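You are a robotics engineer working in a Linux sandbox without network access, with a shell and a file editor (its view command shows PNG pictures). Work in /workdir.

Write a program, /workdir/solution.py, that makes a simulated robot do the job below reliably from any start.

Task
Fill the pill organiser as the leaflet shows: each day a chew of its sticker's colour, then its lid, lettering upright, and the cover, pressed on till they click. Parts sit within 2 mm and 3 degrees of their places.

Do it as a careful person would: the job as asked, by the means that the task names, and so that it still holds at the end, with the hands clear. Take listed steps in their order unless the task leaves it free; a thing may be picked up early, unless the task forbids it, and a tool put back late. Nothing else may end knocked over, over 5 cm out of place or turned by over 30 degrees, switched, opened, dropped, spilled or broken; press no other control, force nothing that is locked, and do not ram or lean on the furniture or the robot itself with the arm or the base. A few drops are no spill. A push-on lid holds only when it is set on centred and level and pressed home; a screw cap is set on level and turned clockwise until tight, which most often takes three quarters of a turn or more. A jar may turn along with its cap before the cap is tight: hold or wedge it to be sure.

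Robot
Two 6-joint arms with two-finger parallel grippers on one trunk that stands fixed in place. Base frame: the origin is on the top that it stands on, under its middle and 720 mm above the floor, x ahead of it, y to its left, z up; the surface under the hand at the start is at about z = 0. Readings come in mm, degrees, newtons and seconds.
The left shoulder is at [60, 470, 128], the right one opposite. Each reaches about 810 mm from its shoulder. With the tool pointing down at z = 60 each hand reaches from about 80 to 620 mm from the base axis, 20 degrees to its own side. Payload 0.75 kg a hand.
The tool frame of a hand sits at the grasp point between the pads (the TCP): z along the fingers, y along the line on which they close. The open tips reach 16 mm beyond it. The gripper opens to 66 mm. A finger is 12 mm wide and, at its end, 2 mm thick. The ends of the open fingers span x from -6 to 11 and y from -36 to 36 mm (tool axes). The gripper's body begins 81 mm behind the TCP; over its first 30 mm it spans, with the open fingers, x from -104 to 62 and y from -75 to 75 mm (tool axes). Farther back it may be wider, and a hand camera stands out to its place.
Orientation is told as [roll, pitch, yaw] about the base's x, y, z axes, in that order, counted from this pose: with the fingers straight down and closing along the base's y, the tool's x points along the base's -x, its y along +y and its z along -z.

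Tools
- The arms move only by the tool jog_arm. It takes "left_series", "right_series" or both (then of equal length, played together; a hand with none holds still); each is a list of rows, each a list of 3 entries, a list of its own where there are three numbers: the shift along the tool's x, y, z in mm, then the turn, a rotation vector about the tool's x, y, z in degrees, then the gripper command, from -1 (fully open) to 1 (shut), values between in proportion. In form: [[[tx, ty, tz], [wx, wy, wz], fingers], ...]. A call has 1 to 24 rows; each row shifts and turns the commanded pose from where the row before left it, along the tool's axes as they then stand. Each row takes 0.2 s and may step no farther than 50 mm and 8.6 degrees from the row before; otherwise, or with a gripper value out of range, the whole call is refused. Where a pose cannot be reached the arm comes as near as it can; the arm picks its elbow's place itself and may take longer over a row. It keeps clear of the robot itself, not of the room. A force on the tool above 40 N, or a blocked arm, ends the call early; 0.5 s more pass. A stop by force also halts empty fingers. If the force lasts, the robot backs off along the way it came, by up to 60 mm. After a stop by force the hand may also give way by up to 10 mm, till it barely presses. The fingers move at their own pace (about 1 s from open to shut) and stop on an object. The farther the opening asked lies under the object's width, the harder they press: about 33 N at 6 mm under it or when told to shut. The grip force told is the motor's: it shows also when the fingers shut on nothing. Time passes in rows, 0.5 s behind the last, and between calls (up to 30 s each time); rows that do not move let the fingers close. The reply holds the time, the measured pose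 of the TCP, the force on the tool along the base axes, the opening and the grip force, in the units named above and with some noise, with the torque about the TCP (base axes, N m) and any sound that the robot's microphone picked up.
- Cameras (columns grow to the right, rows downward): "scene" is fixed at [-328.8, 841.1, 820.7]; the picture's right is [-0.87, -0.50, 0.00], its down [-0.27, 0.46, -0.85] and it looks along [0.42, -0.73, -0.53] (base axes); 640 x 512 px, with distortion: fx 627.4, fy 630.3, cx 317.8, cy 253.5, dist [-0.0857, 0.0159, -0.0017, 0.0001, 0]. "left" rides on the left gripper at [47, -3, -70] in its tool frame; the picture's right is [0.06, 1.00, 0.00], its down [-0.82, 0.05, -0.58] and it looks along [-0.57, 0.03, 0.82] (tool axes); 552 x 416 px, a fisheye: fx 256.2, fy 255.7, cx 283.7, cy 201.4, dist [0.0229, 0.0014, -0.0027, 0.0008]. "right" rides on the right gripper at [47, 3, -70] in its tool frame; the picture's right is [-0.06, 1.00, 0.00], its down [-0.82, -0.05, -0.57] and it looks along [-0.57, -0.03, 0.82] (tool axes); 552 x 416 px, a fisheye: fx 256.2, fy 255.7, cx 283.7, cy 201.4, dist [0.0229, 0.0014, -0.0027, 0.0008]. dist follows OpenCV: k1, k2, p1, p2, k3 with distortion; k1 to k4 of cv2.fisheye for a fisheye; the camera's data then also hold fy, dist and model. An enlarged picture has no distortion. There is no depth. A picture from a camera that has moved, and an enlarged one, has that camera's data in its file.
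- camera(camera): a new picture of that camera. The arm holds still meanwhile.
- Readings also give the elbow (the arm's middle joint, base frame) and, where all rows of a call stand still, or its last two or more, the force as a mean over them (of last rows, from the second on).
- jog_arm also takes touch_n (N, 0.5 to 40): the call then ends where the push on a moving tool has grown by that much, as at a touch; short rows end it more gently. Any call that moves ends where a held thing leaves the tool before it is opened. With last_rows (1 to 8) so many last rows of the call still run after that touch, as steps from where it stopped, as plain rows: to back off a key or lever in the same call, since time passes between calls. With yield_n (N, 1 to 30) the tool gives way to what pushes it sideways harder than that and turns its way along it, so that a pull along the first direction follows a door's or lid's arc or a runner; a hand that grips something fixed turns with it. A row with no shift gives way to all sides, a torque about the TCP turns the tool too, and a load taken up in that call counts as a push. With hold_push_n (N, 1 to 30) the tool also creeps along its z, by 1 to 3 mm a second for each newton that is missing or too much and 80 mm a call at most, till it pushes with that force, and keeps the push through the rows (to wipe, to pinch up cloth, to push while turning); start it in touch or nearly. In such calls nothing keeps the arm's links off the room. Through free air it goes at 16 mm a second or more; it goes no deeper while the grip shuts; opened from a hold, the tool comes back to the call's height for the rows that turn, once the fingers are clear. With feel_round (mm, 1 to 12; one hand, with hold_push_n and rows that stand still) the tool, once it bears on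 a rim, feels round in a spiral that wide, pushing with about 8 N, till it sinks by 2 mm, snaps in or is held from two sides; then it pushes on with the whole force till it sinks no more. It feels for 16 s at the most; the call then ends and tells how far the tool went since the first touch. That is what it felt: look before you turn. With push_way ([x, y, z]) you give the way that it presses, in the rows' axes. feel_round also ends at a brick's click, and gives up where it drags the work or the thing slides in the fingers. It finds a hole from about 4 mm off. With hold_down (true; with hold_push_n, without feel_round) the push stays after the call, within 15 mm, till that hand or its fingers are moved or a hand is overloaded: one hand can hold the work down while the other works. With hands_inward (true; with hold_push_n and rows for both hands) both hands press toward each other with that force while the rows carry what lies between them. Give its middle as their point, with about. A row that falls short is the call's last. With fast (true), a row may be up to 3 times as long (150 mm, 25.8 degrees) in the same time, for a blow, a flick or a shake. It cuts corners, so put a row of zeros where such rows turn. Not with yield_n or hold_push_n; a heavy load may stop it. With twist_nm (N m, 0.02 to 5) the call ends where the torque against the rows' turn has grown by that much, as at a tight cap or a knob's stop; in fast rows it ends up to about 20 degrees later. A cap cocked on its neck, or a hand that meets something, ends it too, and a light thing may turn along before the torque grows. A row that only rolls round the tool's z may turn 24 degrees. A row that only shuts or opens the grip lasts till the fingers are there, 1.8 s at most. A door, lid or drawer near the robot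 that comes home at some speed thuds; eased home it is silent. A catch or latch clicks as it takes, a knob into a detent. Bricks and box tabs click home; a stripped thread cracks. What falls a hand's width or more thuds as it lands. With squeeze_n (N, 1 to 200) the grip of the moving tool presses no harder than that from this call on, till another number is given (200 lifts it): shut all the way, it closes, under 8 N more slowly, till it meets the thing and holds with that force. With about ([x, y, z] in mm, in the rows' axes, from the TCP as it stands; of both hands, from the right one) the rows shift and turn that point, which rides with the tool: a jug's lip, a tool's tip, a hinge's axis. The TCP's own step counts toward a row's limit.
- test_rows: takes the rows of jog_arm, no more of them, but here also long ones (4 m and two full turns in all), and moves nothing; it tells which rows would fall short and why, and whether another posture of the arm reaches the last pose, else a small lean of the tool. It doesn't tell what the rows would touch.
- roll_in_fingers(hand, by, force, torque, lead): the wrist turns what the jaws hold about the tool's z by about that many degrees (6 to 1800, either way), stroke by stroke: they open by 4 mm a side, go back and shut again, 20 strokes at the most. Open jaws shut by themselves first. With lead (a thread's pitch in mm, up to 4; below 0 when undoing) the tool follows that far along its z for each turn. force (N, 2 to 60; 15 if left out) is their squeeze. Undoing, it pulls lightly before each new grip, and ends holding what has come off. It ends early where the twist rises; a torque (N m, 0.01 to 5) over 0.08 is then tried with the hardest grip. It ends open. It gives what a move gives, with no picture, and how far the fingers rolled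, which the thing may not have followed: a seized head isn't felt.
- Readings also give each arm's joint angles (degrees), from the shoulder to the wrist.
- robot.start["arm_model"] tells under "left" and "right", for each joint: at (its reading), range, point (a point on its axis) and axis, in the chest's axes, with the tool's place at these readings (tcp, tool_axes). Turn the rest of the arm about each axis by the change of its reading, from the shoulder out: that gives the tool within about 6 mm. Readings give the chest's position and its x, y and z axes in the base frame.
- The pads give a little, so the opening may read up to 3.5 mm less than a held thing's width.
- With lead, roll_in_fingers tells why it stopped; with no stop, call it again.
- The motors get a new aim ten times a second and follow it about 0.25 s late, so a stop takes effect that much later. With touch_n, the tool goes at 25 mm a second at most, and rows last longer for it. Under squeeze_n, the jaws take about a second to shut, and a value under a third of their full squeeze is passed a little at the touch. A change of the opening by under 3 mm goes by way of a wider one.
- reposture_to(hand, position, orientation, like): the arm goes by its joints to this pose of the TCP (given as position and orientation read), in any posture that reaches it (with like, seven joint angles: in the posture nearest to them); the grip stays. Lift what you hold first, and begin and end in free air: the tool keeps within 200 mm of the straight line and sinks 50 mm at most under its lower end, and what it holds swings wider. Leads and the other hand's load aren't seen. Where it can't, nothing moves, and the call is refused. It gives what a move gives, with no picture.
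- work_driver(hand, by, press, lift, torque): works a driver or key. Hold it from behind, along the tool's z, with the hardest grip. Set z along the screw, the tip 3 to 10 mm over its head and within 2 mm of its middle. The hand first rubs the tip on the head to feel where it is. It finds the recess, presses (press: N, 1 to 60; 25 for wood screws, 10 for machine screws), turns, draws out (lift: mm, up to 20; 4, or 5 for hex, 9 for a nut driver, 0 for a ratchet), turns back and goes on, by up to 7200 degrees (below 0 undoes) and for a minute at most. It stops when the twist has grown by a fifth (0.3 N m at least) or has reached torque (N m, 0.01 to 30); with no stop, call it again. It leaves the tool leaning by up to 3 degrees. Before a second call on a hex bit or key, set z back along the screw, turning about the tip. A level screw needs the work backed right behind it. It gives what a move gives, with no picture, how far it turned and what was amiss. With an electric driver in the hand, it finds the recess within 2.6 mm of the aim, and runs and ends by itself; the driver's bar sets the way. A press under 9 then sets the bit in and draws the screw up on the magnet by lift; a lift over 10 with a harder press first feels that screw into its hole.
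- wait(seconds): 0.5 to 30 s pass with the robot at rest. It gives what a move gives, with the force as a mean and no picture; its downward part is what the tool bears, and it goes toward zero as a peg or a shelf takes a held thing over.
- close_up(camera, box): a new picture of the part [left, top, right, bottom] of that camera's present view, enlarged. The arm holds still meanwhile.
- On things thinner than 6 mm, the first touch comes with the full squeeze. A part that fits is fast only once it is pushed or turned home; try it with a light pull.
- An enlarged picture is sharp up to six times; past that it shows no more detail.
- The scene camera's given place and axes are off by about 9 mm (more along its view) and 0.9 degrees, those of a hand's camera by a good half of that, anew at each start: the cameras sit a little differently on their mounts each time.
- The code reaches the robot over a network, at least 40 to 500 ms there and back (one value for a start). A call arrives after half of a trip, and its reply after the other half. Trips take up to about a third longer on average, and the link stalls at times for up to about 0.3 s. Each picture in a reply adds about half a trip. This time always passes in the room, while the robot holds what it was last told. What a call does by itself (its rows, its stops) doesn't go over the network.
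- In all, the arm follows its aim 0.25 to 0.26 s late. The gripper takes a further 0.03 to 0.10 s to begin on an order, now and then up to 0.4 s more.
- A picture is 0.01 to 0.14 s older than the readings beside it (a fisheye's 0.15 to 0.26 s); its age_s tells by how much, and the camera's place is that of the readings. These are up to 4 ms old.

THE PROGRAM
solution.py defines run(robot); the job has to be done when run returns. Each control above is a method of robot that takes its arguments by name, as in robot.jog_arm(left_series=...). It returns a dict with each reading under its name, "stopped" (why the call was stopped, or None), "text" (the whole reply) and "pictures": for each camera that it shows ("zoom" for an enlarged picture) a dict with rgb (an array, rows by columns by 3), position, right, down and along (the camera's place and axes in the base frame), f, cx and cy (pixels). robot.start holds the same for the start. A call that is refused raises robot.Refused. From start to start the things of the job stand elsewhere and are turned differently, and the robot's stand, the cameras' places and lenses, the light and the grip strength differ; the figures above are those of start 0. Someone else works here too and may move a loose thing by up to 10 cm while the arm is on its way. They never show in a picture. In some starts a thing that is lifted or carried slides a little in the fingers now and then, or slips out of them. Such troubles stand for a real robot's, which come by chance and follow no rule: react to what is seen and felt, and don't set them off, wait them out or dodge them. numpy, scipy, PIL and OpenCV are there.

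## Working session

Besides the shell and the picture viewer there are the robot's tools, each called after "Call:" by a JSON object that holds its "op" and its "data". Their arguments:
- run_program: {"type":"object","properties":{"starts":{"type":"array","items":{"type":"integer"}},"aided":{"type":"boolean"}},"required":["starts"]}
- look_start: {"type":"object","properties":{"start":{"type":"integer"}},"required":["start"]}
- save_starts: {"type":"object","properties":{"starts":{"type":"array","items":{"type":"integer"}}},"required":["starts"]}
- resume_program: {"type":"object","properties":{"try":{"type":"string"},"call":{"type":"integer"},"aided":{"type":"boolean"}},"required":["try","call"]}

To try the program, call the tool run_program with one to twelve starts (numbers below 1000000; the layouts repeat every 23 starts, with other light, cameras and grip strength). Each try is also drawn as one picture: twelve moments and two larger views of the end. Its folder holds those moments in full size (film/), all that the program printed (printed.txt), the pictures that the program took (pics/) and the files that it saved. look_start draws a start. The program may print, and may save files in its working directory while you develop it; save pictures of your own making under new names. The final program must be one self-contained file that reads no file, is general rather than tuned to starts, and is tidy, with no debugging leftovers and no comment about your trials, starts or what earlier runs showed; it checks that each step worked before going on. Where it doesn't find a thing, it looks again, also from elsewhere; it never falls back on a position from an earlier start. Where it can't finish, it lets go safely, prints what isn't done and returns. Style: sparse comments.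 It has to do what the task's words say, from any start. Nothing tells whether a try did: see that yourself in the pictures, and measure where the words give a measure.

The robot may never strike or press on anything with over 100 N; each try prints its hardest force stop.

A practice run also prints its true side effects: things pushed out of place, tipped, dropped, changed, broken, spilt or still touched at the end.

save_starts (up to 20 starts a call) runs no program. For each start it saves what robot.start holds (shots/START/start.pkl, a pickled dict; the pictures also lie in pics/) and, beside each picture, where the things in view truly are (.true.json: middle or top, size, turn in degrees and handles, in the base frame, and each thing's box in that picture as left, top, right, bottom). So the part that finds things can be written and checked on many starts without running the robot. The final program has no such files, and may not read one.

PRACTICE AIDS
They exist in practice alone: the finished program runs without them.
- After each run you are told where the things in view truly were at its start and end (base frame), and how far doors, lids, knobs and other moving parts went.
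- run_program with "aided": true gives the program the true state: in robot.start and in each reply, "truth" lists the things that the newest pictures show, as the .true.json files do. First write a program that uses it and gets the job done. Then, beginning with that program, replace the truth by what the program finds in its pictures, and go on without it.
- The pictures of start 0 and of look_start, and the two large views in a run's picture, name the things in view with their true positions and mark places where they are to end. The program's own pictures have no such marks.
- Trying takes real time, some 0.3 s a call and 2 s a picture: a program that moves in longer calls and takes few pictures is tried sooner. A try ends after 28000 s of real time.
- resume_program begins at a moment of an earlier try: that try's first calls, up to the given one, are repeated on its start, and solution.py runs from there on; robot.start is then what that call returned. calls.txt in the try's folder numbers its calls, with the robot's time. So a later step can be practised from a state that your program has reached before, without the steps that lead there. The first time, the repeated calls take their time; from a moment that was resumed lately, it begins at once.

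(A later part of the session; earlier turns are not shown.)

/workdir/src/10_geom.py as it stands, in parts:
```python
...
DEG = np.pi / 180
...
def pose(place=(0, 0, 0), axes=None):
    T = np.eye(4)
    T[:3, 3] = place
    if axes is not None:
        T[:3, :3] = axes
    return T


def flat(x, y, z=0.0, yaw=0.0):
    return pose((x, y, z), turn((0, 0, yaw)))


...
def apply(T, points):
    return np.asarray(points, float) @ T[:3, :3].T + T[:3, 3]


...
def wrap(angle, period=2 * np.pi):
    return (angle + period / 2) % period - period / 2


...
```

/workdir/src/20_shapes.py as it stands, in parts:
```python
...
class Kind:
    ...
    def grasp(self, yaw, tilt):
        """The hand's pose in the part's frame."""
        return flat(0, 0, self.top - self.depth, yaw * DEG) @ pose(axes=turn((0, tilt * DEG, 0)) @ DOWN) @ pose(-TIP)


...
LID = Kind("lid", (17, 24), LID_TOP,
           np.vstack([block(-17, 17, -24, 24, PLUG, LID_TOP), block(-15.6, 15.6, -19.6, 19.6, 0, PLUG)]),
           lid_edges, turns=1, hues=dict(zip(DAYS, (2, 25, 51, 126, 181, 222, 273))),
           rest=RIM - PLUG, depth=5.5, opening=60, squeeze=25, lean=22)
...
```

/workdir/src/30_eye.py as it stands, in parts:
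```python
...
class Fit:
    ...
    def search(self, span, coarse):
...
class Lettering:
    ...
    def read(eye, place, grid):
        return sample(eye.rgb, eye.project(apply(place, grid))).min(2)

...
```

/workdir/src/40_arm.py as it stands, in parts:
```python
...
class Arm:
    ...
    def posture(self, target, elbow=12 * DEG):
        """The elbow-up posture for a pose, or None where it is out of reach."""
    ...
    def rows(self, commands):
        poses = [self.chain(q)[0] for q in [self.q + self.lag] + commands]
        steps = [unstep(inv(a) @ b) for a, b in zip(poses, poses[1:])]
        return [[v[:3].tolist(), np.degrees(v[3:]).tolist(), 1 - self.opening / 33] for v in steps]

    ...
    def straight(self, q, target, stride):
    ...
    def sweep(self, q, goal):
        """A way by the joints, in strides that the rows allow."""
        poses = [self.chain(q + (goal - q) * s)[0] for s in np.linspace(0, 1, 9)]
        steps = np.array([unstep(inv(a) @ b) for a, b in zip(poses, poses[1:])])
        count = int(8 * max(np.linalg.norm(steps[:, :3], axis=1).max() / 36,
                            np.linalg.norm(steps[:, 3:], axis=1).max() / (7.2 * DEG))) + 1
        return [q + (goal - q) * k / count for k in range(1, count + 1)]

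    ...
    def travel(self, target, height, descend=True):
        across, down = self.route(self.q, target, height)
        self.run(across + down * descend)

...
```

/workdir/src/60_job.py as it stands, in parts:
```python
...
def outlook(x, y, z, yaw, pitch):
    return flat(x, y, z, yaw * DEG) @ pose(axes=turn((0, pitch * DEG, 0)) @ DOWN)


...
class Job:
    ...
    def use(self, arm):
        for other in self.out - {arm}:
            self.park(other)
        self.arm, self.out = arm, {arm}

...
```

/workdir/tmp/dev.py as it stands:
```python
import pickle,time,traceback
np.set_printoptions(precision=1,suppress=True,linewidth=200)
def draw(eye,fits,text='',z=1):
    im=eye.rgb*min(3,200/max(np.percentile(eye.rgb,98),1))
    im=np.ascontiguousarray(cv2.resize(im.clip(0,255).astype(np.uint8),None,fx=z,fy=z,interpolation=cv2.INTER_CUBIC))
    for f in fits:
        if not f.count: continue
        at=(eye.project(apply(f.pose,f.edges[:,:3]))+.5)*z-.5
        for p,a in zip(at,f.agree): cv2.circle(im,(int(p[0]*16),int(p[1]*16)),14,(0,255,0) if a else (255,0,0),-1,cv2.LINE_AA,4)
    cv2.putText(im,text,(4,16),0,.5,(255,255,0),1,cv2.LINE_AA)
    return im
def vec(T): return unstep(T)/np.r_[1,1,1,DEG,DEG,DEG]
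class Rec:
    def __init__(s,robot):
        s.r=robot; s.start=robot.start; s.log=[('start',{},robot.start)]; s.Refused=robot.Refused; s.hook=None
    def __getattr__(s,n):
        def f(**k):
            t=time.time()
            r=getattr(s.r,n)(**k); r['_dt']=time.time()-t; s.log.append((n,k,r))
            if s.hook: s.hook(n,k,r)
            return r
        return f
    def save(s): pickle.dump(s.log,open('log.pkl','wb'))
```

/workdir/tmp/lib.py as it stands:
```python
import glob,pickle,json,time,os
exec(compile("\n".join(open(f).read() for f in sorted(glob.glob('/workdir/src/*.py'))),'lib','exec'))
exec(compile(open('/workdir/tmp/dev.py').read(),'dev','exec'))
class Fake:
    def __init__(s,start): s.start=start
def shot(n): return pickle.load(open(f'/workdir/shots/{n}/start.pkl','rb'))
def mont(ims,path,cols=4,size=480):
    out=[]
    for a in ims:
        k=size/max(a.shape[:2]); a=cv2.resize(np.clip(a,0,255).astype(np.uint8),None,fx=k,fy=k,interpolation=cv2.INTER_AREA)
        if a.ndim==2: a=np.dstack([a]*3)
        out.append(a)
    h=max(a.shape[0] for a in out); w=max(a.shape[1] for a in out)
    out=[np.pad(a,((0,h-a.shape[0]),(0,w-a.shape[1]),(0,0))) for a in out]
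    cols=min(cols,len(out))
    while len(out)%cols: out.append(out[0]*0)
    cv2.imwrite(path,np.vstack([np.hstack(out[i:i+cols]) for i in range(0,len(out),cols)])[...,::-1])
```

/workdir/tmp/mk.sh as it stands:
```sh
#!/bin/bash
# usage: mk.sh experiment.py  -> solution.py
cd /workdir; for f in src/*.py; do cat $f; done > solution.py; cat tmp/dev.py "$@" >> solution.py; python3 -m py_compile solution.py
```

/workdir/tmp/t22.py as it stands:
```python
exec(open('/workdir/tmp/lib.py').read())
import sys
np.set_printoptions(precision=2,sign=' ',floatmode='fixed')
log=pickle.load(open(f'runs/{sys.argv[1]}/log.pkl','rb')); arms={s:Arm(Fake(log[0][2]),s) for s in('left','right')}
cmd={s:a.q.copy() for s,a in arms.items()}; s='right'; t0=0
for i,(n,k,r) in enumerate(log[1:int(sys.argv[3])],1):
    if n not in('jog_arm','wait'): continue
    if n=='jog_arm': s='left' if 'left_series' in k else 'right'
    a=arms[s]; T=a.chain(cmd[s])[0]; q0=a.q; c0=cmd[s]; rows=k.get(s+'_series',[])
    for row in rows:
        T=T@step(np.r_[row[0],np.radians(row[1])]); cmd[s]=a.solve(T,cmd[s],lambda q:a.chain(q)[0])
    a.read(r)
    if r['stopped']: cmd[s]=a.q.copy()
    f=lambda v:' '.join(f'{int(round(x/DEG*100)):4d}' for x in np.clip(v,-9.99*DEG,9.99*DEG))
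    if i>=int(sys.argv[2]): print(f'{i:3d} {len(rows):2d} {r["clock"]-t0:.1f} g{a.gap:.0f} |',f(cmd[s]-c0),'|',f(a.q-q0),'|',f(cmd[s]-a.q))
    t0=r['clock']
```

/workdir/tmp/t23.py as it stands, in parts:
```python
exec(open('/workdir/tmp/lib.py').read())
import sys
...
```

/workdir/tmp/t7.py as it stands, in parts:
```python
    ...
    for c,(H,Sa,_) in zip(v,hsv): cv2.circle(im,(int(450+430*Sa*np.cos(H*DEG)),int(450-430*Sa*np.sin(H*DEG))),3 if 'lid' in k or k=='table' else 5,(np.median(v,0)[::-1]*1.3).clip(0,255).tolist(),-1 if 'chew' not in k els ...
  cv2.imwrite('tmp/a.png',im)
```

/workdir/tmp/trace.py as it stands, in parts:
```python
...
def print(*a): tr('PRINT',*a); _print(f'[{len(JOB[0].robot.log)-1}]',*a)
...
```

Call:
{"op": "run_program", "data": {"starts": [1,12,0], "aided": true}}

```text
start 1: the program ran to its end; ended at 389 s after 216 calls; force stops 0; side effects: none; picture: runs/019_start1/film.png
truly, at the start (base frame, mm): calcium chew middle [414.0, 141.0, 7.0], turned 129.0 degrees; iron chew middle [479.0, 79.0, 7.0], turned -35.0 degrees; calcium chew middle [250.0, 106.0, 7.0], turned 116.0 degrees; zinc chew middle [328.0, 137.0, 7.0], turned -13.0 degrees; iron chew middle [298.0, 89.0, 7.0], turned 137.0 degrees; calcium chew middle [164.0, 64.0, 7.0], turned -97.0 degrees; zinc chew middle [284.0, 249.0, 7.0], turned -161.0 degrees; monday lid middle [516.0, -401.0, 8.0], turned 30.0 degrees; tuesday lid middle [203.0, -277.0, 8.0], turned 90.0 degrees; wednesday lid middle [403.0, -488.0, 8.0], turned -127.0 degrees; thursday lid middle [366.0, -322.0, 8.0], turned 23.0 degrees; friday lid middle [122.0, -92.0, 8.0], turned -55.0 degrees; saturday lid middle [264.0, -370.0, 8.0], turned -128.0 degrees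; sunday lid middle [187.0, -446.0, 8.0], turned -122.0 degrees; organiser cover middle [463.0, -138.0, 13.0], turned -82.0 degrees; pill organiser middle [318.0, -90.0, 20.0], turned -90.0 degrees
truly, at the end (base frame, mm): calcium chew middle [414.0, 141.0, 7.0], turned 129.0 degrees; iron chew middle [479.0, 79.0, 7.0], turned -35.0 degrees; calcium chew middle [250.0, 106.0, 7.0], turned 116.0 degrees; zinc chew middle [328.0, 137.0, 7.0], turned -13.0 degrees; iron chew middle [298.0, 89.0, 7.0], turned 137.0 degrees; calcium chew middle [164.0, 64.0, 7.0], turned -97.0 degrees; zinc chew middle [284.0, 249.0, 7.0], turned -161.0 degrees; monday lid middle [516.0, -401.0, 8.0], turned 30.0 degrees; tuesday lid middle [203.0, -277.0, 8.0], turned 90.0 degrees; wednesday lid middle [403.0, -488.0, 8.0], turned -127.0 degrees; thursday lid middle [366.0, -322.0, 8.0], turned 23.0 degrees; friday lid middle [122.0, -92.0, 8.0], turned -55.0 degrees; saturday lid middle [264.0, -370.0, 8.0], turned -128.0 degrees; sunday lid middle [187.0, -446.0, 8.0], turned -122.0 degrees; organiser cover middle [463.0, -138.0, 13.0], turned -82.0 degrees; pill organiser middle [318.0, -90.0, 20.0], turned -90.0 degrees
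A 8 [3.62 0.45 0.61 0.88 0.81] [5.   0.6  1.88 1.87 2.03]
B 7 [4.   0.41 0.69 0.89 0.74] [7.   0.58 2.21 2.97 2.28]
C 8 [3.38 0.39 0.45 0.15 0.44] [5.   0.55 0.96 0.31 0.85]
D 8 [3.75 0.51 0.47 0.21 0.68] [8.   0.6  0.89 0.79 1.05]

start 12: the program ran to its end; ended at 296 s after 193 calls; force stops 0; side effects: none; picture: runs/019_start12/film.png
truly, at the start (base frame, mm): calcium chew middle [485.0, -35.0, 7.0], turned -35.0 degrees; iron chew middle [231.0, -191.0, 7.0], turned -112.0 degrees; calcium chew middle [479.0, 150.0, 7.0], turned 156.0 degrees; zinc chew middle [259.0, 152.0, 7.0], turned 116.0 degrees; iron chew middle [392.0, 125.0, 7.0], turned 86.0 degrees; calcium chew middle [186.0, 159.0, 7.0], turned -52.0 degrees; zinc chew middle [178.0, -117.0, 7.0], turned -145.0 degrees; monday lid middle [354.0, -439.0, 8.0], turned 15.0 degrees; tuesday lid middle [193.0, -461.0, 8.0], turned -69.0 degrees; wednesday lid middle [48.0, -275.0, 8.0], turned -40.0 degrees; thursday lid middle [195.0, -369.0, 8.0], turned 37.0 degrees; friday lid middle [411.0, -392.0, 8.0], turned -1.0 degrees; saturday lid middle [395.0, -305.0, 8.0], turned -14.0 degrees; sunday lid middle [164.0, -258.0, 8.0], turned -28.0 degrees; organiser cover middle [424.0, -82.0, 13.0], turned -90.0 degrees; pill organiser middle [318.0, -90.0, 20.0], turned -90.0 degrees
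truly, at the end (base frame, mm): calcium chew middle [485.0, -35.0, 7.0], turned -35.0 degrees; iron chew middle [231.0, -191.0, 7.0], turned -112.0 degrees; calcium chew middle [479.0, 150.0, 7.0], turned 156.0 degrees; zinc chew middle [259.0, 152.0, 7.0], turned 116.0 degrees; iron chew middle [392.0, 125.0, 7.0], turned 86.0 degrees; calcium chew middle [186.0, 159.0, 7.0], turned -52.0 degrees; zinc chew middle [178.0, -117.0, 7.0], turned -145.0 degrees; monday lid middle [354.0, -439.0, 8.0], turned 15.0 degrees; tuesday lid middle [193.0, -461.0, 8.0], turned -69.0 degrees; wednesday lid middle [48.0, -275.0, 8.0], turned -40.0 degrees; thursday lid middle [195.0, -369.0, 8.0], turned 37.0 degrees; friday lid middle [411.0, -392.0, 8.0], turned -1.0 degrees; saturday lid middle [395.0, -305.0, 8.0], turned -14.0 degrees; sunday lid middle [164.0, -258.0, 8.0], turned -28.0 degrees; organiser cover middle [424.0, -82.0, 13.0], turned -90.0 degrees; pill organiser middle [318.0, -90.0, 20.0], turned -90.0 degrees
A 8 [2.38 0.35 0.84 1.09 0.89] [6.   0.59 2.   2.   1.7 ]
B 7 [1.43 0.4  0.52 0.99 0.71] [3.   0.52 1.59 2.49 1.47]
C 8 [5.25 0.49 0.63 0.5  0.64] [12.    0.71  1.45  1.59  1.39]
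D 8 [2.5  0.43 0.35 0.61 0.4 ] [4.   0.58 0.73 2.1  0.74]

start 0: the program ran to its end; ended at 328 s after 225 calls; force stops 0; side effects: none; picture: runs/019_start0/film.png
truly, at the start (base frame, mm): calcium chew middle [345.0, 181.0, 7.0], turned -69.0 degrees; iron chew middle [140.0, 135.0, 7.0], turned -126.0 degrees; calcium chew middle [183.0, -38.0, 7.0], turned -140.0 degrees; zinc chew middle [352.0, 103.0, 7.0], turned -167.0 degrees; iron chew middle [348.0, 287.0, 7.0], turned -123.0 degrees; calcium chew middle [226.0, 66.0, 7.0], turned 55.0 degrees; zinc chew middle [80.0, -60.0, 7.0], turned -177.0 degrees; monday lid middle [256.0, -294.0, 8.0], turned 91.0 degrees; tuesday lid middle [434.0, -341.0, 8.0], turned -75.0 degrees; wednesday lid middle [562.0, -345.0, 8.0], turned 71.0 degrees; thursday lid middle [157.0, -145.0, 8.0], turned 151.0 degrees; friday lid middle [350.0, -343.0, 8.0], turned 74.0 degrees; saturday lid middle [256.0, -513.0, 8.0], turned 51.0 degrees; sunday lid middle [232.0, -186.0, 8.0], turned -5.0 degrees; organiser cover middle [452.0, -57.0, 13.0], turned -78.0 degrees; pill organiser middle [318.0, -90.0, 20.0], turned -90.0 degrees
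truly, at the end (base frame, mm): calcium chew middle [345.0, 181.0, 7.0], turned -69.0 degrees; iron chew middle [140.0, 135.0, 7.0], turned -126.0 degrees; calcium chew middle [183.0, -38.0, 7.0], turned -140.0 degrees; zinc chew middle [352.0, 103.0, 7.0], turned -167.0 degrees; iron chew middle [348.0, 287.0, 7.0], turned -123.0 degrees; calcium chew middle [226.0, 66.0, 7.0], turned 55.0 degrees; zinc chew middle [80.0, -60.0, 7.0], turned -177.0 degrees; monday lid middle [256.0, -294.0, 8.0], turned 91.0 degrees; tuesday lid middle [434.0, -341.0, 8.0], turned -75.0 degrees; wednesday lid middle [562.0, -345.0, 8.0], turned 71.0 degrees; thursday lid middle [157.0, -145.0, 8.0], turned 151.0 degrees; friday lid middle [350.0, -343.0, 8.0], turned 74.0 degrees; saturday lid middle [256.0, -513.0, 8.0], turned 51.0 degrees; sunday lid middle [232.0, -186.0, 8.0], turned -5.0 degrees; organiser cover middle [452.0, -57.0, 13.0], turned -78.0 degrees; pill organiser middle [318.0, -90.0, 20.0], turned -90.0 degrees
A 8 [3.88 0.37 0.22 0.41 0.3 ] [12.    0.46  0.84  1.31  0.56]
B 8 [5.   0.65 0.43 0.53 0.73] [12.    1.29  1.25  1.28  1.63]
C 8 [3.12 0.44 0.25 0.08 0.37] [9.   0.58 0.62 0.31 0.61]
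D 8 [3.25 0.43 0.55 0.08 0.69] [5.   0.59 1.29 0.32 1.21]
```

```bash
cd /workdir && python3 tmp/t22.py 019_start12 2 200 > tmp/o.txt; grep -B3 " g2[01] " tmp/o.txt | grep -v "^--" | awk '$2!=1 && $2!=3' | sed -n 1,90p | cut -c1-130
```

```text
  3  5 1.6 g17 |  -20 -324 -250    1  377  -41 |  -23 -207 -140   -1  318  -72 |   -9 -107  -50  -15   23   -7
  4  6 1.7 g17 |   65  310  187    0 -359  109 |   47  167  109    6 -340  105 |    9   36   28  -22    4   -3
  6  2 1.0 g20 |    0    0    0    0    0    0 |   -4    6    5    1   32   -4 |    6   30   19   -5    6  -13
 12  2 1.0 g20 |    0    0    0    0    0    0 |   -1   -3    2    0   15   -1 |   14 -119   38  -15    6   15
 16  5 1.6 g17 |   -3  -25   -7  -29  -53   18 |   -2   -2    5    7  -38   -5 |   -3  -26   -8  -30   -7   27
 17  5 1.6 g17 |   -3  -74   -1  -14    4    4 |   -1  -28   -6  -55    0   61 |   -4  -72   -3   11   -2  -30
 18  5 1.5 g17 |   16   86   -3    4    2   -3 |   11   22   -6    8    5  -22 |    1   -8    0    6   -5  -11
 19  2 1.0 g20 |    0    0    0    0    0    0 |    0    2   -4    0    3    0 |    1  -10    4    6   -8  -11
 20  4 1.4 g17 |   -1 -274 -198   99  366  -56 |    1 -166 -159  108  337  -51 |   -1 -118  -35   -3   22  -16
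 21  6 1.8 g17 |  -40  255  280  -72 -390   32 |  -23  121  163  -46 -311   -6 |  -17   16   83  -29  -57   23
 22  5 1.6 g17 |   17  -23  -30   17   51   -1 |   -2   41   21    2    8    7 |    2  -48   33  -13  -14   14
 23  2 0.9 g20 |    0    0    0    0    0    0 |   -1   -1    2    0    0  -11 |    3  -47   31  -13  -14   25
 24  5 1.6 g17 |  -23 -253 -193   24  302   13 |    0 -179 -129    0  281   39 |  -20 -121  -32   11    7   -2
 25  6 1.8 g17 |  -14  292  200    6 -368  -78 |  -35  141  119   45 -331 -113 |    1   30   49  -27  -29   33
 27  2 0.9 g20 |    0    0    0    0    0    0 |    0    9    5    1   43    0 |    3   11   41  -29  -17   17
 28  5 1.6 g17 |   44 -251 -328  -72  316  -39 |   29 -130 -236  -93  269  -27 |   18 -111  -51   -7   30    5
 29  6 1.8 g17 |  -30  225  314   88 -377   39 |    4  100  193   76 -308   16 |  -15   14   70    5  -39   28
 31  2 1.0 g20 |    0    0    0    0    0    0 |    0    3    7    0    5    0 |  -18   19   43    4   23   -7
 36  5 1.6 g17 |   -1  -10    0   -2   47    1 |   -2    5   -3    1   40   17 |  -23  -38   22    3    8  -24
 37  5 1.6 g17 |   -1   -3   -1   -1   -5  -12 |   -1    0    0    0   14   -1 |  -23  -41   20    2  -10  -35
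 38  5 1.5 g17 |   -1   -1   -1    0  -39    8 |   -9   -4    2    0  -11  -19 |  -14  -38   18    2  -38   -8
 39  2 1.0 g20 |    0    0    0    0    0    0 |   -4   -1    0    7  -20   -6 |  -11  -37   18   -5  -18   -1
 42  5 1.5 g17 |  -18  -53  -30   12   75  -41 |   -2   13   15    3   71  -43 |   -3  -64   29   -3  -21   11
 43  5 1.6 g17 |   -2    0    0    8  -29    0 |    4   -1   -1   -1  -55    5 |   -9  -64   31    6    5    7
 44  5 1.6 g17 |   -1   -1   -1   -1   22    5 |   -1   -6    6    0   14   19 |   -9  -59   24    5   13   -8
 45  2 1.0 g20 |    0    0    0    0    0    0 |    0    3   -6    0   17    0 |   -9  -61   30    4   -4   -8
 47  5 1.5 g17 |    5   51 -492  -38  447   15 |   -3   88 -468  -18  463   30 |    2  -11    9   -8   -6   -2
 48  6 1.8 g17 |   13    3  370   52 -406  -35 |    3   20  267   18 -334  -30 |   12  -28  113   26  -78   -7
 50  2 1.0 g20 |    0    0    0    0    0    0 |   12   11   20   -8  -37   24 |    1  -31   84   20  -35  -23
 51  5 1.6 g17 |  -83 -378  -69  -61  269 -102 |  -55 -227    3  -40  248 -107 |  -27 -182   12   -1  -14  -18
 52  6 1.7 g17 |   47  196  300   49 -372   48 |    6   45  198   30 -308    0 |   14  -31  115   18  -78   31
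 54  2 1.0 g20 |    0    0    0    0    0    0 |   -4    3    0    8    2   44 |   13   -6   66   15  -25   -9
 57  5 1.5 g17 |   -9  -12  -14  -51   -1   -5 |    1   37   -4  -50    7    2 |    5  -39   21    4  -36    7
 58  5 1.6 g17 |    9  -16   -9    3   -4   10 |    1   -3    0    6   -6    9 |   14  -53   12    1  -34    7
 59  5 1.6 g17 |   -2  -10   -4    5   -1   -2 |    0    4  -10    0    6    0 |   12  -66   17    6  -41    5
 60  2 1.0 g20 |    0    0    0    0    0    0 |    2    2   -3   -1  -35    2 |   10  -67   20    7   -6    3
 62  6 1.7 g17 |   -1  195  305   13 -390   -6 |  -10   50  203   21 -322   -4 |  -26  -25   99   30  -62  -24
 63  5 1.6 g17 |   20  -40  -12  -15   20   11 |   -4    3   80    7  -20  -16 |   -2  -68    7    9  -21    2
 64  5 1.6 g17 |   -1  -23    0    7  -47    0 |    2   -5    5   -1  -72    2 |   -5  -85    2   16    3    0
 65  2 1.0 g20 |    0    0    0    0    0    0 |    0    4  -22    6   46  -11 |   -5  -88   24   10  -43   11
 71  2 1.0 g20 |    0    0    0    0    0    0 |    0  -17    5   -1  -24    0 |   10 -166   76   -1  -32   -6
 72  4 1.4 g17 | -115 -130 -197   81  345 -106 |  -80 -137 -100   44  300  -89 |  -25 -159  -21   37   14  -22
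 73  6 1.8 g17 |   79  250  223    6 -341   57 |   40  109   92   25 -256   26 |   13  -19  110   18  -72    8
 75  2 0.9 g20 |    0    0    0    0    0    0 |   -3   10    4    3    0   -4 |    3   -2   59   20  -11    1
 84  5 1.5 g17 |    6    7   -7   -4    2    8 |   -1    7  -15    0  -28   -1 |   -1  -57   52   12  -25  -17
 85  5 1.6 g17 |    0  -18   16   -2    6    3 |    2   -3    7   -5    5    3 |   -2  -72   61   16  -24  -17
 86  5 1.6 g17 |    2  -10    2   -4    5    3 |   -4    0    2   11   18   -7 |    4  -82   60    0  -37   -7
 87  2 1.5 g20 |    0    0    0    0    0    0 |    4    0   -1    0    1   14 |    0  -82   62    0  -38  -21
 88  4 1.4 g17 |   72 -221 -196  -59  339   48 |   65 -123 -155  -51  318   15 |    7 -179   20   -8  -17   13
 89  6 1.7 g17 |  -81  270  220   19 -356   15 |  -63  115  121    7 -303   26 |  -10  -24  119    3  -70    2
 90  5 1.6 g17 |   24  -54   -2   56   23  -63 |    0   16   50   60  -27  -53 |   14  -93   68   -1  -21   -8
 91  2 1.0 g20 |    0    0    0    0    0    0 |   20    3   -7  -28    9   26 |   -6  -96   74   27  -30  -34
 92 20 4.6 g20 | -999 -999  999  -11  999  999 | -999 -999  999   72  999  999 |   -2  -44   15  -56   31   42
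 94  5 1.6 g17 |  -79 -258 -335   99  350  -10 |  -75  -73 -282   66  326  -15 |  -16 -124  -25    5   -3   -2
 95  6 1.7 g17 |   67  162  299   -1 -365   61 |   22    2  258    7 -349   41 |   29   36   15   -3  -19   18
 97  2 1.8 g20 |    0    0    0    0    0    0 |    0    5   -8    0    2    0 |   24   36   17   14  -13   -5
 98  4 1.4 g17 |   22 -211 -292  -58  367   77 |   27  -84 -186  -22  327   51 |   18  -90  -89  -21   27   22
 99  6 1.8 g17 |    8  147  366   -2 -396    9 |   18   25  234  -13 -336   30 |    8   31   44  -10  -32    1
101  2 1.4 g20 |    0    0    0    0    0    0 |   -1   -4   10    5  -13   -2 |    8   43   14  -18   11    0
106  5 1.6 g17 |   -5   24  -15    2   11   -2 |    3   -3  -18   -2  -15    3 |    2   40  -36   -3   17  -13
107  5 1.5 g17 |   -1   -1    9    0    5  -16 |    0   14   -1    4    1  -31 |    2   25  -26   -7   22    3
108  5 1.6 g17 |   -1  -18    9    2    3   29 |   -1   -2   10    1   28   39 |    1   10  -27   -6   -3   -7
109  2 1.4 g20 |    0    0    0    0    0    0 |    0   -3    4    0    0    0 |    1   13  -31   -6   -3   -8
112  5 1.6 g17 |  -16  -71  -37  -61   23   20 |   -2   -1   26  -56   -9   36 |   -3  -13  -56   -2   33   -1
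113  5 1.5 g17 |    2  -17    0    0   -9  -13 |    3    8  -32   -3    9  -27 |   -3  -38  -24    1   15   13
114  5 1.6 g17 |   -2   13  -19    4    9   17 |   -4   -4    1    8    8   35 |   -1  -21  -44   -3   15   -6
115  2 1.4 g20 |    0    0    0    0    0    0 |    2   -1   -1    0    1   12 |   -3  -20  -43   -4   14  -18
117  6 1.8 g17 |  -37  159  418   15 -420  -49 |  -43  -17  365   27 -414  -65 |  -10   48   -1   15   12  -13
120  2 1.0 g20 |    0    0    0    0    0    0 |   -3    8    5    9   -7   -5 |   -4   30   10  -10    7   13
134  5 1.5 g17 |   -4  -45   15   -2    5   -3 |   -1   -6   -9    2   51   -2 |    4  -90  -36    4   10  -19
135  5 1.6 g17 |   -2   30  -19    0  -12   -2 |   -2   -5    1    5   -5   -3 |    4  -55  -56   -1    3  -18
136  5 1.6 g17 |   -2   13   -9    2   -7   -2 |    1  -10    3   -3   -6    1 |    1  -32  -68    5    1  -22
137  2 1.0 g20 |    0    0    0    0    0    0 |    0    9  -42    2   10   -1 |    2  -41  -26    3   -9  -21
140  5 1.6 g17 |   18   78   -6  -15   26  -23 |   -6  -14   54   29  -11  -20 |   13  -46  -21  -14   23    5
141  5 1.6 g17 |   -6    0    0  -15    0    0 |   -4   -7   -2  -23    7   -1 |   11  -39  -20   -6   16    6
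142  5 1.6 g17 |    2   -7   -2    0   -5   -1 |    2    4  -21    5    8   -9 |   11  -50    0  -11    2   14
143  2 1.4 g20 |    0    0    0    0    0    0 |    1   -5    6    0   -1    1 |    9  -46   -6  -11    4   13
152  2 1.5 g20 |    0    0    0    0    0    0 |   -4    5   26   17  -21   -6 |   -4   60  -85  -14   77   22
154  7 1.9 g17 |   -2  229  437    0 -479  -26 |    7   72  331  -18 -413  -21 |   20   38   41  -24  -15    0
157  2 1.0 g20 |    0    0    0    0    0    0 |    2  -23   -3  -29  -25    5 |   17 -130   18    6   -1   15
158  4 1.4 g17 |  -34  279 -600   74  528  -19 |   -5   88 -522   65  481    9 |  -11   61  -60   14   45  -12
159  6 1.7 g17 |  -32   -8  476  -45 -466  -44 |  -32   48  337  -23 -387  -41 |  -12    4   78   -8  -34  -15
160  5 1.6 g17 |    9 -174   22    7   16    5 |    3  -72   95  -12  -42    4 |   -6  -98    5   12   24  -15
161  2 1.5 g20 |    0    0    0    0    0    0 |   -5    3   25    5  -37   -5 |   -1 -102  -20    7   61   -9
164  5 1.6 g17 |   18 -123   -4   27   29   -1 |    1  -61  106    9  -41  -10 |    9  -56  -35    6   16  -19
165  5 1.6 g17 |    1  -21    0   -4  -33    0 |    1  -37    3    4  -56    1 |    9  -40  -38   -3   39  -20
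166  5 1.6 g17 |    1    0    3    4   17    1 |   -3    1   -6    4   18   -3 |   12  -42  -28   -2   38  -16
167  2 1.5 g20 |    0    0    0    0    0    0 |    1    7   29    0  -36    0 |   12  -48  -57   -2   74  -17
176  2 1.0 g20 |    0    0    0    0    0    0 |    1    6   13   18  -10  -22 |    4   66  -36    1   53   -7
177  5 1.6 g17 |   75 -211 -405  -95  484   80 |   59  -12 -464  -75  548   68 |   20 -133   23  -19  -10    5
```

```bash
cd /workdir && cat > tmp/e7.py <<'E'
def run(robot):
    R=Rec(robot); job=Job(R); rng=np.random.default_rng(1); out=[]
    for arm,n in zip(job.arms,(420,200)):
        job.use(arm); arm.opening=60; arm.travel(outlook(290,.55*arm.shoulder[1],100,0,0),130); k=0; sg=np.sign(arm.shoulder[1])
        while k<n:
            near=rng.random()<(.55 if sg<0 else .3); c=arm.shoulder[:2] if near else np.zeros(2); r=rng.uniform(70,210); a=rng.uniform(-70,100)*DEG*(-sg if near else sg)
            d=np.array([np.cos(a),np.sin(a)]); T=flat(*(c+r*d),rng.choice([0,0,60]),rng.uniform(-np.pi,np.pi))@LID.grasp(0,rng.choice([0,0,15,-15,30,-30]))
            q=arm.posture(T); F=pose((*(d*(290-r)),40))@T; qf=arm.posture(F)
            if q is None or qf is None: continue
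            try: path=arm.sweep(arm.q,qf)[::-3][::-1]+arm.straight(qf,T,50)
            except Trouble: continue
            if len(path)>24: continue
            k+=1; t=R.test_rows(**{arm.side+'_series':arm.rows(path)})['text']; out.append((arm.side,near,T,q,len(path),t))
    pickle.dump(out,open('self.pkl','wb'))
E
tmp/mk.sh tmp/e7.py
```

```text
(no output)
```

Call:
{"op": "run_program", "data": {"starts": [1], "aided": true}}

```text
start 1: the program ran to its end; ended at 292 s after 624 calls; force stops 0; side effects: none; picture: runs/020_start1/film.png
truly, at the start (base frame, mm): calcium chew middle [414.0, 141.0, 7.0], turned 129.0 degrees; iron chew middle [479.0, 79.0, 7.0], turned -35.0 degrees; calcium chew middle [250.0, 106.0, 7.0], turned 116.0 degrees; zinc chew middle [328.0, 137.0, 7.0], turned -13.0 degrees; iron chew middle [298.0, 89.0, 7.0], turned 137.0 degrees; calcium chew middle [164.0, 64.0, 7.0], turned -97.0 degrees; zinc chew middle [284.0, 249.0, 7.0], turned -161.0 degrees; monday lid middle [516.0, -401.0, 8.0], turned 30.0 degrees; tuesday lid middle [203.0, -277.0, 8.0], turned 90.0 degrees; wednesday lid middle [403.0, -488.0, 8.0], turned -127.0 degrees; thursday lid middle [366.0, -322.0, 8.0], turned 23.0 degrees; friday lid middle [122.0, -92.0, 8.0], turned -55.0 degrees; saturday lid middle [264.0, -370.0, 8.0], turned -128.0 degrees; sunday lid middle [187.0, -446.0, 8.0], turned -122.0 degrees; organiser cover middle [463.0, -138.0, 13.0], turned -82.0 degrees; pill organiser middle [318.0, -90.0, 20.0], turned -90.0 degrees
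truly, at the end (base frame, mm): calcium chew middle [414.0, 141.0, 7.0], turned 129.0 degrees; iron chew middle [479.0, 79.0, 7.0], turned -35.0 degrees; calcium chew middle [250.0, 106.0, 7.0], turned 116.0 degrees; zinc chew middle [328.0, 137.0, 7.0], turned -13.0 degrees; iron chew middle [298.0, 89.0, 7.0], turned 137.0 degrees; calcium chew middle [164.0, 64.0, 7.0], turned -97.0 degrees; zinc chew middle [284.0, 249.0, 7.0], turned -161.0 degrees; monday lid middle [516.0, -401.0, 8.0], turned 30.0 degrees; tuesday lid middle [203.0, -277.0, 8.0], turned 90.0 degrees; wednesday lid middle [403.0, -488.0, 8.0], turned -127.0 degrees; thursday lid middle [366.0, -322.0, 8.0], turned 23.0 degrees; friday lid middle [122.0, -92.0, 8.0], turned -55.0 degrees; saturday lid middle [264.0, -370.0, 8.0], turned -128.0 degrees; sunday lid middle [187.0, -446.0, 8.0], turned -122.0 degrees; organiser cover middle [463.0, -138.0, 13.0], turned -82.0 degrees; price ticket middle [230.0, 304.0, 29.0], turned -90.0 degrees
```

```bash
cd /workdir && cat > tmp/t24.py <<'E'
exec(open('/workdir/tmp/lib.py').read())
import re,collections
D=pickle.load(open('runs/020_start1/self.pkl','rb'))
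print(collections.Counter(re.sub(r'[\d.,]+ ?','',d[5])[:110] for d in D).most_common(8))
rows=[]
for side,near,T,q,n,t in D:
    m=re.search(r'short: row ([\d, ]+)',t); bad=[int(x) for x in m.group(1).split(',')] if m else []
    rows.append((side,near,T,q,n in bad,bool(bad),'body' in t))
im=np.full((760,1500,3),255,np.uint8)
for k,(side,near) in enumerate([('right',True),('right',False),('left',True),('left',False)]):
    c=np.array([60,-470 if side=='right' else 470]) if near else np.zeros(2); S=[r for r in rows if r[0]==side and r[1]==near]
    print(side,near,len(S),sum(r[4] for r in S),sum(r[5] for r in S))
    best=[]
    for x0 in(-104,-70,-40):
      for x1 in(30,62,90):
        for y in(40,55,75):
            P=np.array(list(itertools.product(np.linspace(x0,x1,5),np.linspace(-y,y,5),(-81,-120)))+[(70,0,-55),(0,0,-200),(4,0,16)])
            d=np.array([np.linalg.norm(apply(r[2],P)[:,:2]-c,axis=1).min() for r in S]); f=np.array([r[4] for r in S])
            e=min((np.sum((d<th)!=f),th) for th in range(0,160,2)); best.append((int(e[0]),e[1],x0,x1,y,int(d[f].max()) if f.any() else 0,int(d[~f].min())))
    print(sorted(best)[:3])
    for r in S:
        w=apply(r[2],(0,0,-130))[:2]-c; rr=np.linalg.norm(w); ang=wrap(np.arctan2(*r[2][1::-1,0])-np.arctan2(w[1],w[0]))/DEG
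        cv2.circle(im,(int(k%2*750+375+ang*2),int(k//2*380+360-rr*1.2)),4,(0,0,255) if r[4] else (0,160,255) if r[5] else (0,160,0),-1)
    for rr in range(0,300,50): cv2.putText(im,str(rr),(k%2*750,int(k//2*380+360-rr*1.2)),0,.4,(0,0,0))
cv2.imwrite('tmp/a.png',im)
E
python3 tmp/t24.py
```

```text
[('every row is in reach', 355), ("right hand would fall short: row (row : the arm would meet the robot's body; short by mm and degrees; no clear", 189), ("left hand would fall short: row (row : the arm would meet the robot's body; short by mm and degrees; no clear ", 68), ('left hand would fall short: row (row : joint at its end (is at the shoulder); short by mm and degrees; another', 4), ("right hand would fall short: row (row : the arm would meet the robot's body; short by mm and degrees; another ", 3), ('right hand would fall short: row (row : joint at its end (is at the shoulder); short by mm and degrees; no cle', 1)]
right True 284 173 173
[(24, 72, -70, 62, 75, 96, 21), (24, 94, -40, 30, 75, 113, 49), (26, 76, -40, 62, 75, 110, 21)]
right False 136 19 20
[(12, 10, -104, 30, 75, 118, 1), (12, 12, -104, 30, 55, 118, 9), (12, 34, -70, 30, 40, 118, 5)]
left True 80 45 45
[(3, 78, -40, 62, 75, 88, 20), (4, 78, -40, 90, 75, 83, 20), (5, 58, -70, 90, 75, 75, 20)]
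left False 120 27 27
[(15, 18, -70, 62, 75, 65, 4), (15, 36, -70, 30, 55, 90, 6), (15, 50, -40, 30, 40, 104, 11)]
```

View /workdir/tmp/a.png

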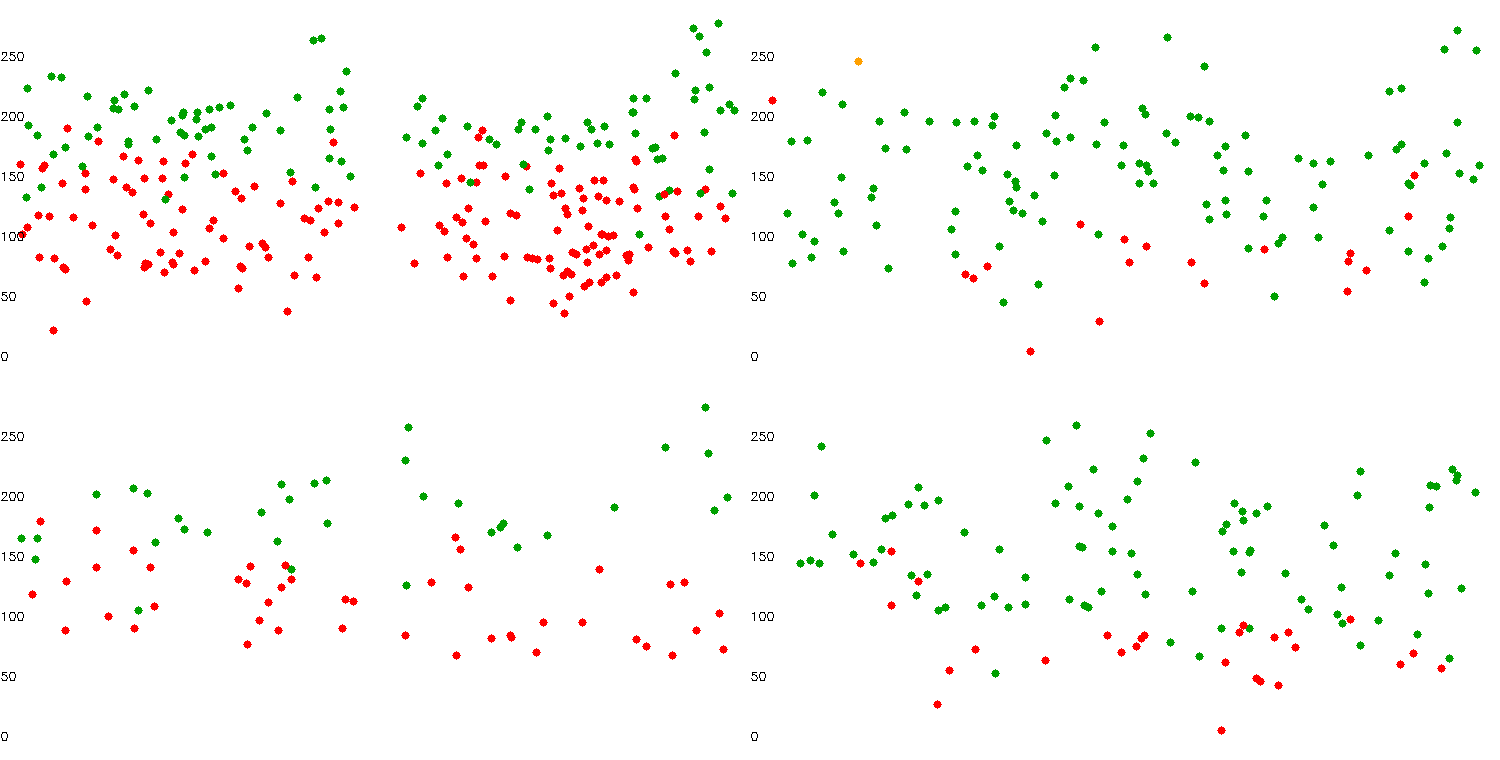

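```bash
cd /workdir && cat > tmp/t25.py <<'E'
exec(open('/workdir/tmp/lib.py').read())
import re
from scipy.optimize import differential_evolution
D=pickle.load(open('runs/020_start1/self.pkl','rb')); rows=[]
for side,near,T,q,n,t in D:
    m=re.search(r'short: row ([\d, ]+)',t); bad=[int(x) for x in m.group(1).split(',')] if m else []
    if 'joint at' not in t: rows.append((side,near,T,q,n in bad))
S=[r for r in rows if r[1]]; f=np.array([r[4] for r in S]); Ts=np.array([r[2] for r in S]); C=np.array([[60,-470 if r[0]=='right' else 470] for r in S])
el=np.array([r[3][2]/DEG for r in S]); print('elbow',[(a,int(f[(el>a)&(el<a+5)].sum()),int((~f)[(el>a)&(el<a+5)].sum())) for a in range(125,180,5)])
def dist(p,Ts,C):
    x0,x1,y,H,cx,cz,fr,wr=p
    P=np.array(list(itertools.product(np.linspace(x0,x1,3),np.linspace(-y,y,3),(-81,-120)))+[(cx,0,cz),(4,35,0),(4,-35,0),(0,0,-200)]); rad=np.r_[np.zeros(19),fr,fr,wr]
    W=np.einsum('nij,pj->npi',Ts[:,:3,:3],P)+Ts[:,None,:3,3]
    return (np.hypot(np.linalg.norm(W[...,:2]-C[:,None],axis=2),(W[...,2]-H).clip(0))-rad).min(1)
def loss(p): d=dist(p[:-1],Ts,C)-p[-1]; return np.log1p(np.exp(np.where(f,d,-d)/5)).sum()
r=differential_evolution(loss,[(-110,-10),(10,90),(20,90),(40,300),(40,130),(-140,-40),(-20,60),(0,90),(30,130)],seed=1,maxiter=150,tol=1e-3)
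d=dist(r.x[:-1],Ts,C)-r.x[-1]; print(r.x,r.fun,((d<0)!=f).sum(),np.sort(d[f])[-6:],np.sort(d[~f])[:6])
S=[r_ for r_ in rows if not r_[1]]; f=np.array([r[4] for r in S]); Ts=np.array([r[2] for r in S]); hp=r.x.copy()
def d2(p):
    x0,x1,y,H,cx,cz,fr,wr=hp[:-1]
    P=np.array(list(itertools.product(np.linspace(x0,x1,3),np.linspace(-y,y,3),(-81,-120)))+[(cx,0,cz),(4,35,0),(4,-35,0),(0,0,-200)]); rad=np.r_[np.zeros(19),fr,fr,wr]
    W=np.einsum('nij,pj->npi',Ts[:,:3,:3],P)+Ts[:,None,:3,3]
    return (np.linalg.norm(W[...,:2]-p[:2]-W[...,2:]*p[2:4],axis=2)-rad).min(1)-p[4]
r=differential_evolution(lambda p:np.log1p(np.exp(np.where(f,1,-1)*d2(p)/5)).sum(),[(-80,80),(-80,80),(-.6,.6),(-.6,.6),(0,130)],seed=1,maxiter=150,tol=1e-3)
d=d2(r.x); np.set_printoptions(precision=2); print(r.x,r.fun,((d<0)!=f).sum(),np.sort(d[f])[-6:],np.sort(d[~f])[:6])
E
python3 tmp/t25.py 2>&1 | grep -v Warn; python3 - <<'E'
import pickle,numpy as np
L=pickle.load(open('/workdir/tmp/layouts.pkl','rb'))
for k,v in (L.items() if isinstance(L,dict) else enumerate(L)):
    out=[]
    for t in (v.values() if isinstance(v,dict) else v):
        if not any(w in t['name'] for w in('lid','chew','cover')): continue
        c=np.array(t['centre'][:2]); ds=min(np.linalg.norm(c-(60,s*470)) for s in(1,-1)); dm=np.linalg.norm(c)
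        if ds<185 or dm<120: out.append((t['name'][:3],int(c[0]),int(c[1]),int(ds),int(dm),int(t['yaw'])))
    if out: print(k,out)
E
```

```text
elbow [(125, 0, 4), (130, 0, 8), (135, 0, 11), (140, 1, 36), (145, 12, 39), (150, 26, 37), (155, 56, 8), (160, 49, 2), (165, 58, 0), (170, 16, 0), (175, 0, 0)]
[ -30.2   20.1   52.9   40.    59.1 -127.1   -0.8   89.   127.6] 26.51976329917078 9 [-1.7 -1.6  0.3  3.3  4.1  4.4] [-8.7 -5.2 -2.2 -2.1 -0.2  0.5]
[ 41.16 -52.91  -0.31   0.28  11.34] 183.93876316944437 33 [36.35 48.71 52.85 78.33 79.78 89.77] [-52.13 -44.22 -36.26 -32.66 -30.94 -28.42]
0 [('zin', 80, -60, 410, 100, -177)]
1 [('sun', 187, -446, 129, 483, -122)]
3 [('iro', 118, 1, 472, 118, 18)]
4 [('zin', 98, 8, 463, 98, 39), ('tue', 57, -342, 128, 346, -156)]
7 [('mon', 215, -408, 166, 461, -22)]
10 [('cal', 85, 24, 446, 88, -144), ('wed', 37, -98, 372, 104, -116)]
11 [('mon', 201, -543, 158, 579, -46)]
12 [('tue', 193, -461, 133, 499, -69), ('thu', 195, -369, 168, 417, 37)]
14 [('thu', 161, -358, 150, 392, -140)]
15 [('cal', 107, 36, 436, 112, -180), ('sun', 175, -361, 158, 401, -52)]
16 [('fri', 197, -549, 158, 583, 10)]
18 [('sun', 187, -417, 137, 457, 21)]
20 [('sun', 110, -334, 144, 351, 4)]
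21 [('sun', 50, -290, 180, 294, 99)]
22 [('cal', 85, 9, 461, 85, 26)]
```

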